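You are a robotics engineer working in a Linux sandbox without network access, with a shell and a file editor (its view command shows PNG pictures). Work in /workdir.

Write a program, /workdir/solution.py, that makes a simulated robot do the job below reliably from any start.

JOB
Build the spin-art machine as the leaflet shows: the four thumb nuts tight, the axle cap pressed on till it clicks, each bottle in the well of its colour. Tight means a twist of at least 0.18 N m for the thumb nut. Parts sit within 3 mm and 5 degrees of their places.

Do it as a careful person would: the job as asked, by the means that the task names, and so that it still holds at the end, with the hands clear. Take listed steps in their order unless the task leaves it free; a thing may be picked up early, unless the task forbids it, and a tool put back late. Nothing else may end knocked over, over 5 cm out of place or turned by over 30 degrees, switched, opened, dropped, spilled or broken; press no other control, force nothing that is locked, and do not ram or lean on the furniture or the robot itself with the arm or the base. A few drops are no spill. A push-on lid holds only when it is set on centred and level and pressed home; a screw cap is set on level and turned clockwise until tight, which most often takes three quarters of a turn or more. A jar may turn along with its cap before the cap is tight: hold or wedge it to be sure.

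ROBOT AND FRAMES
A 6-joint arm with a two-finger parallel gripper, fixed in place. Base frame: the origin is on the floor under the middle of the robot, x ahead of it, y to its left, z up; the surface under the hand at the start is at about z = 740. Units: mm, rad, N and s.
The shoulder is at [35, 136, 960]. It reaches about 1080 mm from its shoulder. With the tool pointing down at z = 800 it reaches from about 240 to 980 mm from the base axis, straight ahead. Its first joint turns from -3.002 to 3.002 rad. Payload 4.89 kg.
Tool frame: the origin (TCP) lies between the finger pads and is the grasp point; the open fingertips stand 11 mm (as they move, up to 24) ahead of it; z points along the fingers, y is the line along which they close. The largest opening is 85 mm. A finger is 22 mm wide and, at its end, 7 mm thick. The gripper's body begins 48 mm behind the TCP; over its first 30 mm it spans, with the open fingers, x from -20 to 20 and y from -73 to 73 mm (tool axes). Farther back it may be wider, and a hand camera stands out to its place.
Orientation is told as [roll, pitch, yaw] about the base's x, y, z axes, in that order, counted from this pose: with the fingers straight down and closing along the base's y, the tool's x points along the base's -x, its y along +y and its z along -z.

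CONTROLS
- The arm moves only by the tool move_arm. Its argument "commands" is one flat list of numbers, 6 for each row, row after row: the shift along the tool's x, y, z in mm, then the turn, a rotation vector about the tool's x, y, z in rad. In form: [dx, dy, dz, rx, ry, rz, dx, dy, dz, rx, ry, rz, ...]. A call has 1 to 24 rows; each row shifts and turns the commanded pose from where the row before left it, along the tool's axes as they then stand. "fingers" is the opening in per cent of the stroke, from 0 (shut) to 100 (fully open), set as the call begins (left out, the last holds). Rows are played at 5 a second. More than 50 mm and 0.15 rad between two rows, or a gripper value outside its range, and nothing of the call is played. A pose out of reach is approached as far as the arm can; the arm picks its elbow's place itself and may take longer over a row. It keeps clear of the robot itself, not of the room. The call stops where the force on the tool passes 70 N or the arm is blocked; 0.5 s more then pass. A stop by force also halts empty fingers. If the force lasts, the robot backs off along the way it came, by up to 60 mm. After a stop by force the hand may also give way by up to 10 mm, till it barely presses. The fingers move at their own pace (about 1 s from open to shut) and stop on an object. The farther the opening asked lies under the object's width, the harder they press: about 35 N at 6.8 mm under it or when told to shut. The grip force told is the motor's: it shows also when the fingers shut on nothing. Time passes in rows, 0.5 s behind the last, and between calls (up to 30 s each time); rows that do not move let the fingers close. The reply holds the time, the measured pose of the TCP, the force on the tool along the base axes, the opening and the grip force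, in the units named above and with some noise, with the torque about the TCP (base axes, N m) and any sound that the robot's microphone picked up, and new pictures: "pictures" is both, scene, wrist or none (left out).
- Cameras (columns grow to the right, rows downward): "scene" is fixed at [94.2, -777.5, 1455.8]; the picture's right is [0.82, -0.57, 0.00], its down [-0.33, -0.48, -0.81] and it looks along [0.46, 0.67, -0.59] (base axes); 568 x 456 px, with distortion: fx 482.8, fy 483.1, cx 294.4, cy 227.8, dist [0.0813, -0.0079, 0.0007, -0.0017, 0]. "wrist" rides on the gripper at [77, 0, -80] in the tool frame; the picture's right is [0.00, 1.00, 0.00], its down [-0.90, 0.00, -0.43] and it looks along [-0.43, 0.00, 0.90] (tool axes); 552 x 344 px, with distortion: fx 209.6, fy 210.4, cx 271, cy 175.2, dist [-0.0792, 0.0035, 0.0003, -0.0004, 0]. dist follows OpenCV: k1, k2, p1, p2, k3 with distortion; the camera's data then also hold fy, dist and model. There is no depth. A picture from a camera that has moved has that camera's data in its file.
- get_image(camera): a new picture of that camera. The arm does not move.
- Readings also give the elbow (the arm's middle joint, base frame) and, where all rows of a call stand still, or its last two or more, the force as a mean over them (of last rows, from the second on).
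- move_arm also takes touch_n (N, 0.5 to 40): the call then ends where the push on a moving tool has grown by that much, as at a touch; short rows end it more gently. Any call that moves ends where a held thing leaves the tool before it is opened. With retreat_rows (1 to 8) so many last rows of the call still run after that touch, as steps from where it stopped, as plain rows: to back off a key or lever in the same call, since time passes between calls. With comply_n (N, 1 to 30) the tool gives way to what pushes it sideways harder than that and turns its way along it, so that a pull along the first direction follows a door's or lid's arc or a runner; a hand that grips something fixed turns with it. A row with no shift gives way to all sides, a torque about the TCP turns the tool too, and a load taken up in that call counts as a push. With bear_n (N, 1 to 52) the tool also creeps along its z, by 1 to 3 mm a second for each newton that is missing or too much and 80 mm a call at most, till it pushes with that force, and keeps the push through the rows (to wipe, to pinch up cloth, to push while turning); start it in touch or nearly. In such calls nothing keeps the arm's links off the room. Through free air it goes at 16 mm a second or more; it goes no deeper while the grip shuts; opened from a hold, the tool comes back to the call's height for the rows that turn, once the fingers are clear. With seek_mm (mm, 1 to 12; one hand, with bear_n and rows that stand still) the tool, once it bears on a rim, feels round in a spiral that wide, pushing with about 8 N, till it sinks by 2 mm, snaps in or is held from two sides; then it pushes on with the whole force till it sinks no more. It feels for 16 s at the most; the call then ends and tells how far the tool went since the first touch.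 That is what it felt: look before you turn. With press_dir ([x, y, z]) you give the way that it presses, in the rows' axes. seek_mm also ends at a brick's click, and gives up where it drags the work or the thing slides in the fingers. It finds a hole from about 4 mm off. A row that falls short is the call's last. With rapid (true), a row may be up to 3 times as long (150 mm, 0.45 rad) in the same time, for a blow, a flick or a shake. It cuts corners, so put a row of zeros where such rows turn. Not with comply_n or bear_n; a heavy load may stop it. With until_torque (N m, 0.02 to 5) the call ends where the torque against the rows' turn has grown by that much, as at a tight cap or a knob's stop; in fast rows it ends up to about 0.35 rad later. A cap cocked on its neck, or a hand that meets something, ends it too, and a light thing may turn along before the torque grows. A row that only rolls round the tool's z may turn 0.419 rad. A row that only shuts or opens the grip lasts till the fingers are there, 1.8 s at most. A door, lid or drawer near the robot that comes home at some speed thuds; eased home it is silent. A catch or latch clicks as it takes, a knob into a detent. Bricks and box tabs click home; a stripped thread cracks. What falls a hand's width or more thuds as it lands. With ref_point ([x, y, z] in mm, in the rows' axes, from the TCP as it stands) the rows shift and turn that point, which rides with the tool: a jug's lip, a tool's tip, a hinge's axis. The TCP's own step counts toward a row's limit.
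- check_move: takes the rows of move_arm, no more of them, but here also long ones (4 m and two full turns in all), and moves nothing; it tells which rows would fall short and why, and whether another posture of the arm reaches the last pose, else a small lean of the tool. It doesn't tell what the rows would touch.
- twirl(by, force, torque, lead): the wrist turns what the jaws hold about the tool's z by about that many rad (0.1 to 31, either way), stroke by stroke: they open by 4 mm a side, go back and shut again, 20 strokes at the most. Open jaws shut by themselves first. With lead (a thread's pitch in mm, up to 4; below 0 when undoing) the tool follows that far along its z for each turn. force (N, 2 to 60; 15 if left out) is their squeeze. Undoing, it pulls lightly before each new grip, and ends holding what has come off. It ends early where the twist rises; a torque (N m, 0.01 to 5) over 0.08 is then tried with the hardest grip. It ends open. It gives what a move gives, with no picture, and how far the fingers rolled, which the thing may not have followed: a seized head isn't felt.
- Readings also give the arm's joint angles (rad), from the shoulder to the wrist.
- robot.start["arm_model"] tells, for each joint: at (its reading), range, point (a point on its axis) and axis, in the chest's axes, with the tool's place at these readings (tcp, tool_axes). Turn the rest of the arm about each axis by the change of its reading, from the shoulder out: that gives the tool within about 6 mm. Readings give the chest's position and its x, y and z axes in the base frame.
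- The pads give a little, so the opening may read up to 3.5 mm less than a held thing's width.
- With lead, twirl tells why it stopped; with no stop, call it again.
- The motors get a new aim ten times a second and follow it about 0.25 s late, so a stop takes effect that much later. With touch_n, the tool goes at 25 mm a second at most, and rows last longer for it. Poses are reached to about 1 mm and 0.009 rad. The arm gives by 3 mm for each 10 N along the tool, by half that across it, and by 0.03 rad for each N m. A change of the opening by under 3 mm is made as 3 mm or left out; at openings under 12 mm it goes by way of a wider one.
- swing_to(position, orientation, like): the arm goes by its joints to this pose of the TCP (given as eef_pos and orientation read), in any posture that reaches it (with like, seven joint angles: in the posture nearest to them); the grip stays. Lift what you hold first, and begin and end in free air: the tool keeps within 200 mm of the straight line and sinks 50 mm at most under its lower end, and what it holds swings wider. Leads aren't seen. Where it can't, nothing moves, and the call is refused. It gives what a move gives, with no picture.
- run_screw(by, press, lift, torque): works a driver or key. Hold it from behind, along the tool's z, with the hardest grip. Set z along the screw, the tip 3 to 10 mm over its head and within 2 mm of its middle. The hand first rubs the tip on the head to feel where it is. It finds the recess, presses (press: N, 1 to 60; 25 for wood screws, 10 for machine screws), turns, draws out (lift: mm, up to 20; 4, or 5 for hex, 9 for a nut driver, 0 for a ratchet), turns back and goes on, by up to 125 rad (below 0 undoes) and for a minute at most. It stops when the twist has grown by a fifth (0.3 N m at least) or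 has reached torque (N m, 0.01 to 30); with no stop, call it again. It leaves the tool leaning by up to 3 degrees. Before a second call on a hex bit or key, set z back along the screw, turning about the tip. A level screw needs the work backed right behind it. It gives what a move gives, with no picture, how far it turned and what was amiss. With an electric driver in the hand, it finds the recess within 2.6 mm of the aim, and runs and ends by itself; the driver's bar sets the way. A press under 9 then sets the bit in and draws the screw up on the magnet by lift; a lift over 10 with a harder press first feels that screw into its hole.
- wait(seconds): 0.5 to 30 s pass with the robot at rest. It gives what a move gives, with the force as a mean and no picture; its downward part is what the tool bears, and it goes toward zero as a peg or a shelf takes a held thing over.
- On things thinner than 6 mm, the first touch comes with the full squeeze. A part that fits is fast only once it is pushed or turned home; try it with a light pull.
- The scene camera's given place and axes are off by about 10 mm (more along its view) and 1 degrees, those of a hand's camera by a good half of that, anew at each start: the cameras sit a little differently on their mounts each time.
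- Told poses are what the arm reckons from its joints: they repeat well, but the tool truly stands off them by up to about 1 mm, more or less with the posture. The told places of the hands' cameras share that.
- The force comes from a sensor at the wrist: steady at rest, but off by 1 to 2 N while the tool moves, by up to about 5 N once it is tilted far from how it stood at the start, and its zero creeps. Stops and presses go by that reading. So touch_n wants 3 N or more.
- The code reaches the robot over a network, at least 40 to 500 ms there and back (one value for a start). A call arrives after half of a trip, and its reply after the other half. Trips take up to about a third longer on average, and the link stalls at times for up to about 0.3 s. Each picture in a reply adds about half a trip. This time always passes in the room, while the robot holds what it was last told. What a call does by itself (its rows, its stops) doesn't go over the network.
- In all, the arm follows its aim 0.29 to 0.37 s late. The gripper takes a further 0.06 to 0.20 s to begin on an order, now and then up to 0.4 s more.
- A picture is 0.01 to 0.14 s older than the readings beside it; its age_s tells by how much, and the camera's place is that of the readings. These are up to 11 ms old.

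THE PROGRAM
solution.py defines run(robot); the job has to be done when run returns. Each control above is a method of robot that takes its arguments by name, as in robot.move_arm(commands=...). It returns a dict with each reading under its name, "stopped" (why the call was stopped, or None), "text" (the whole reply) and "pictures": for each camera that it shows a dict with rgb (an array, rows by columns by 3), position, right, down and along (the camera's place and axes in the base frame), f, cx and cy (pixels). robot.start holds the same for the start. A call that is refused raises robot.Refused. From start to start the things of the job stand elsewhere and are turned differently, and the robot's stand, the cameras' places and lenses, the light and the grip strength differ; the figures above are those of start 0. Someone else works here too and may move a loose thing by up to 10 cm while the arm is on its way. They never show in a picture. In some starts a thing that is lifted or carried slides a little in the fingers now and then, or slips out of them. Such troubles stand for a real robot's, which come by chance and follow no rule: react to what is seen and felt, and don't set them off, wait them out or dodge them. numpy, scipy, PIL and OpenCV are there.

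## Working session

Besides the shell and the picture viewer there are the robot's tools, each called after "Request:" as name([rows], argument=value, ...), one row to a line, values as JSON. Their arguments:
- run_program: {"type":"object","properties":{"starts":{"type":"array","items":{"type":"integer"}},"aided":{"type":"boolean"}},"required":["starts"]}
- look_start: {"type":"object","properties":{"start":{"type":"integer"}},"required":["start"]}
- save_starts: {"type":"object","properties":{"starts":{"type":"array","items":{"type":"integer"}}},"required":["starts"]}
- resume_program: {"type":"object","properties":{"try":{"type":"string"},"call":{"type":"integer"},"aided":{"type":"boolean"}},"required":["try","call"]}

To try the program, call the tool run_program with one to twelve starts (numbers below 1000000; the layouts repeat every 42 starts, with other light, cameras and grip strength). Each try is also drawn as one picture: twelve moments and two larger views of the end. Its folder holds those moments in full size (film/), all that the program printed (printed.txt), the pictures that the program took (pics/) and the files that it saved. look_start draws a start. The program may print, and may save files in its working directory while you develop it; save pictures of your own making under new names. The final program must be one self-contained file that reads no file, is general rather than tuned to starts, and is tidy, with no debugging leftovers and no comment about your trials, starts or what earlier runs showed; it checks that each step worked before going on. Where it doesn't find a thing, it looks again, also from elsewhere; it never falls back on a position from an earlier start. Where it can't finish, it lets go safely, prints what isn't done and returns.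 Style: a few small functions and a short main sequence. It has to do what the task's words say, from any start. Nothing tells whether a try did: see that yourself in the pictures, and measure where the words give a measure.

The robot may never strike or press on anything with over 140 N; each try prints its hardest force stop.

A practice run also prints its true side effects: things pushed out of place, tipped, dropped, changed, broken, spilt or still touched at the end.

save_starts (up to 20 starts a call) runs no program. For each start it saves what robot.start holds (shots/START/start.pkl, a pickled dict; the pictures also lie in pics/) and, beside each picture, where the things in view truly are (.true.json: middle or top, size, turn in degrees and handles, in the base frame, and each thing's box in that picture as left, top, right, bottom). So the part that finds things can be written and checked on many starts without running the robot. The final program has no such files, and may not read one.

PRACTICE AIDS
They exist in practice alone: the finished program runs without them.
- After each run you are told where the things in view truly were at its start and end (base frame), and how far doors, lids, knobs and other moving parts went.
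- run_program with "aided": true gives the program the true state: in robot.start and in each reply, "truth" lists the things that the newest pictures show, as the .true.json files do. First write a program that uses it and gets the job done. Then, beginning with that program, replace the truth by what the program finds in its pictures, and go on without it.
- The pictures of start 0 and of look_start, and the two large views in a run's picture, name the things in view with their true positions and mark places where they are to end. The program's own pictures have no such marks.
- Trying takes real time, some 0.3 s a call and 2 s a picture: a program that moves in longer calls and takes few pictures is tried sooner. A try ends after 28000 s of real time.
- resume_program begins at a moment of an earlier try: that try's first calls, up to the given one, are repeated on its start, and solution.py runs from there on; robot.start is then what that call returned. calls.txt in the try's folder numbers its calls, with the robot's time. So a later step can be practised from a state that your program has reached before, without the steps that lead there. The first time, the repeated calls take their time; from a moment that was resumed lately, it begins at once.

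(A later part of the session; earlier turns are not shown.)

```bash
cd /workdir; grep -h "heard" runs/013_start*/log.txt | cut -c1-330; grep -h -B3 "left the tool" runs/013_start{0,8}/log.txt | cut -c1-200; tail -12 runs/013_start11/log.txt | cut -c1-150; python - <<'E'
import cv2,numpy as np
ims=[cv2.imread(f'runs/{r}/film.png')[600:1000] for r in ('012_start0','013_start0','013_start8')]
cv2.imwrite('v/a.png',np.vstack(ims))
E
```

```text
#75 move_arm n=3 {} -> t=151.8 p=[607.9, -21.0, 870.7] o=[0.009, 0.0, -1.924] F=[-4.07, 1.01, 24.62] T=[-0.11, 0.04, -0.01] w=0.0 g=25.0 stop=None heard: snap
#65 move_arm n=3 {} -> t=131.9 p=[659.5, 79.6, 870.5] o=[0.002, 0.002, -0.698] F=[-4.78, 0.67, 21.79] T=[-0.04, 0.19, 0.01] w=0.0 g=12.4 stop=None heard: snap
#50 move_arm n=3 {'fingers': 30.82} -> t=103.4 p=[758.3, 127.8, 858.3] o=[0.004, -0.007, -1.573] F=[-0.09, 0.02, 0.5] T=[-0.03, -0.07, 0.01] w=26.1 g=0.0 stop=None heard: snap
#35 move_arm n=24 {} -> t=84.1 p=[679.8, 40.6, 955.4] o=[0.0, -0.002, -0.881] F=[-1.4, 0.0, 0.8] T=[0.0, -0.2, -0.01] w=7.9 g=0.1 stop=stopped in row 15: the held thing left the tool; the commanded pose is now the measured one heard: thud, thud
    close [-0.41  0.15  1.71] tool [ 0.44  0.58 26.38] turn -0.0 0.79
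#232 move_arm n=3 {'fingers': 18.82} -> t=497.2 p=[453.6, 79.8, 768.9] o=[-0.003, 0.002, -0.18] F=[-0.22, -0.76, 0.6] T=[0.11, -0.08, 0.02] w=25.7 g=32.0 stop=None 
    width 25.7 for 26 err [-0.06 -0.53  0.31 -0.01 -0.   -0.  ]
#233 move_arm n=24 {} -> t=498.8 p=[453.8, 79.4, 902.9] o=[-0.003, 0.002, -0.18] F=[-0.4, 0.1, -0.4] T=[0.0, -0.05, -0.02] w=15.6 g=0.1 stop=stopped in row 5: the held thing left the tool; the command
    TROUBLE stopped in row 5: the held thing left the tool; the commanded pose is now the measured one
--
    close [-0.4   0.45  1.25] tool [ 0.16  0.28 27.13] turn -0.0 0.72
#34 move_arm n=3 {'fingers': 8.94} -> t=80.5 p=[624.6, 84.0, 767.1] o=[0.003, -0.004, -0.005] F=[-0.63, 0.01, 0.3] T=[0.01, -0.12, 0.01] w=18.0 g=36.4 stop=None 
    width 18.0 for 17.6 err [-0.35  0.09  0.15 -0.    0.    0.  ]
#35 move_arm n=24 {} -> t=84.1 p=[679.8, 40.6, 955.4] o=[0.0, -0.002, -0.881] F=[-1.4, 0.0, 0.8] T=[0.0, -0.2, -0.01] w=7.9 g=0.1 stop=stopped in row 15: the held thing left the tool; the commanded po
    TROUBLE stopped in row 15: the held thing left the tool; the commanded pose is now the measured one
#195 move_arm n=3 {'fingers': 45.29} -> t=410.3 p=[662.5, 199.1, 827.9] o=[0.001, 0.007, -0.004] F=[-0.15, 0.25, 0.05] T=[-0.04, 0.0, 0.0] w=38.8 g=0.
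#196 move_arm n=4 {} -> t=412.0 p=[662.4, 199.2, 857.8] o=[0.001, 0.007, -0.004] F=[-0.1, 0.0, -0.2] T=[-0.02, -0.02, 0.0] w=38.8 g=0.1 stop=None 
#197 move_arm n=8 {'fingers': 100.0} -> t=414.5 p=[703.6, 139.8, 920.5] o=[0.0, 0.002, -0.003] F=[0.0, 0.2, 0.5] T=[-0.04, 0.01, 0.0] w=85.2 g=0.1 sto
#198 move_arm n=1 {'pictures': 'wrist'} -> t=415.6 p=[703.5, 139.9, 920.6] o=[0.0, 0.0, -0.003] F=[-0.04, 0.29, 0.65] T=[-0.05, 0.0, 0.02] w=85.2 g=0.
    track [-0.87  2.9 ] -0.93 3 [658.11 143.01]
#199 move_arm n=14 {'fingers': 100.0} -> t=419.5 p=[659.9, 140.6, 979.9] o=[-0.001, 0.007, 1.199] F=[0.22, -0.08, 0.02] T=[-0.01, 0.07, 0.01] w=85.2 g
#200 move_arm n=1 {'pictures': 'wrist'} -> t=420.6 p=[659.9, 140.7, 979.8] o=[-0.001, 0.007, 1.197] F=[0.43, -0.03, -0.05] T=[-0.03, 0.09, 0.01] w=85.
    track [-5.88 -0.87] 5.87 4 [653.09 139.24]
#201 move_arm n=23 {'fingers': 100.0} -> t=426.2 p=[658.6, 139.5, 979.8] o=[0.002, 0.009, -1.194] F=[0.29, 0.04, 0.19] T=[-0.02, 0.06, 0.0] w=85.2 g=0
#202 move_arm n=1 {'pictures': 'wrist'} -> t=427.3 p=[658.6, 139.5, 979.8] o=[0.001, 0.009, -1.192] F=[0.25, 0.09, 0.23] T=[0.0, 0.05, 0.0] w=85.2 g=0
    track [-1.51  0.2 ] 11.12 3 [657.46 140.32]
    TROUBLE the board is not to be seen
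```

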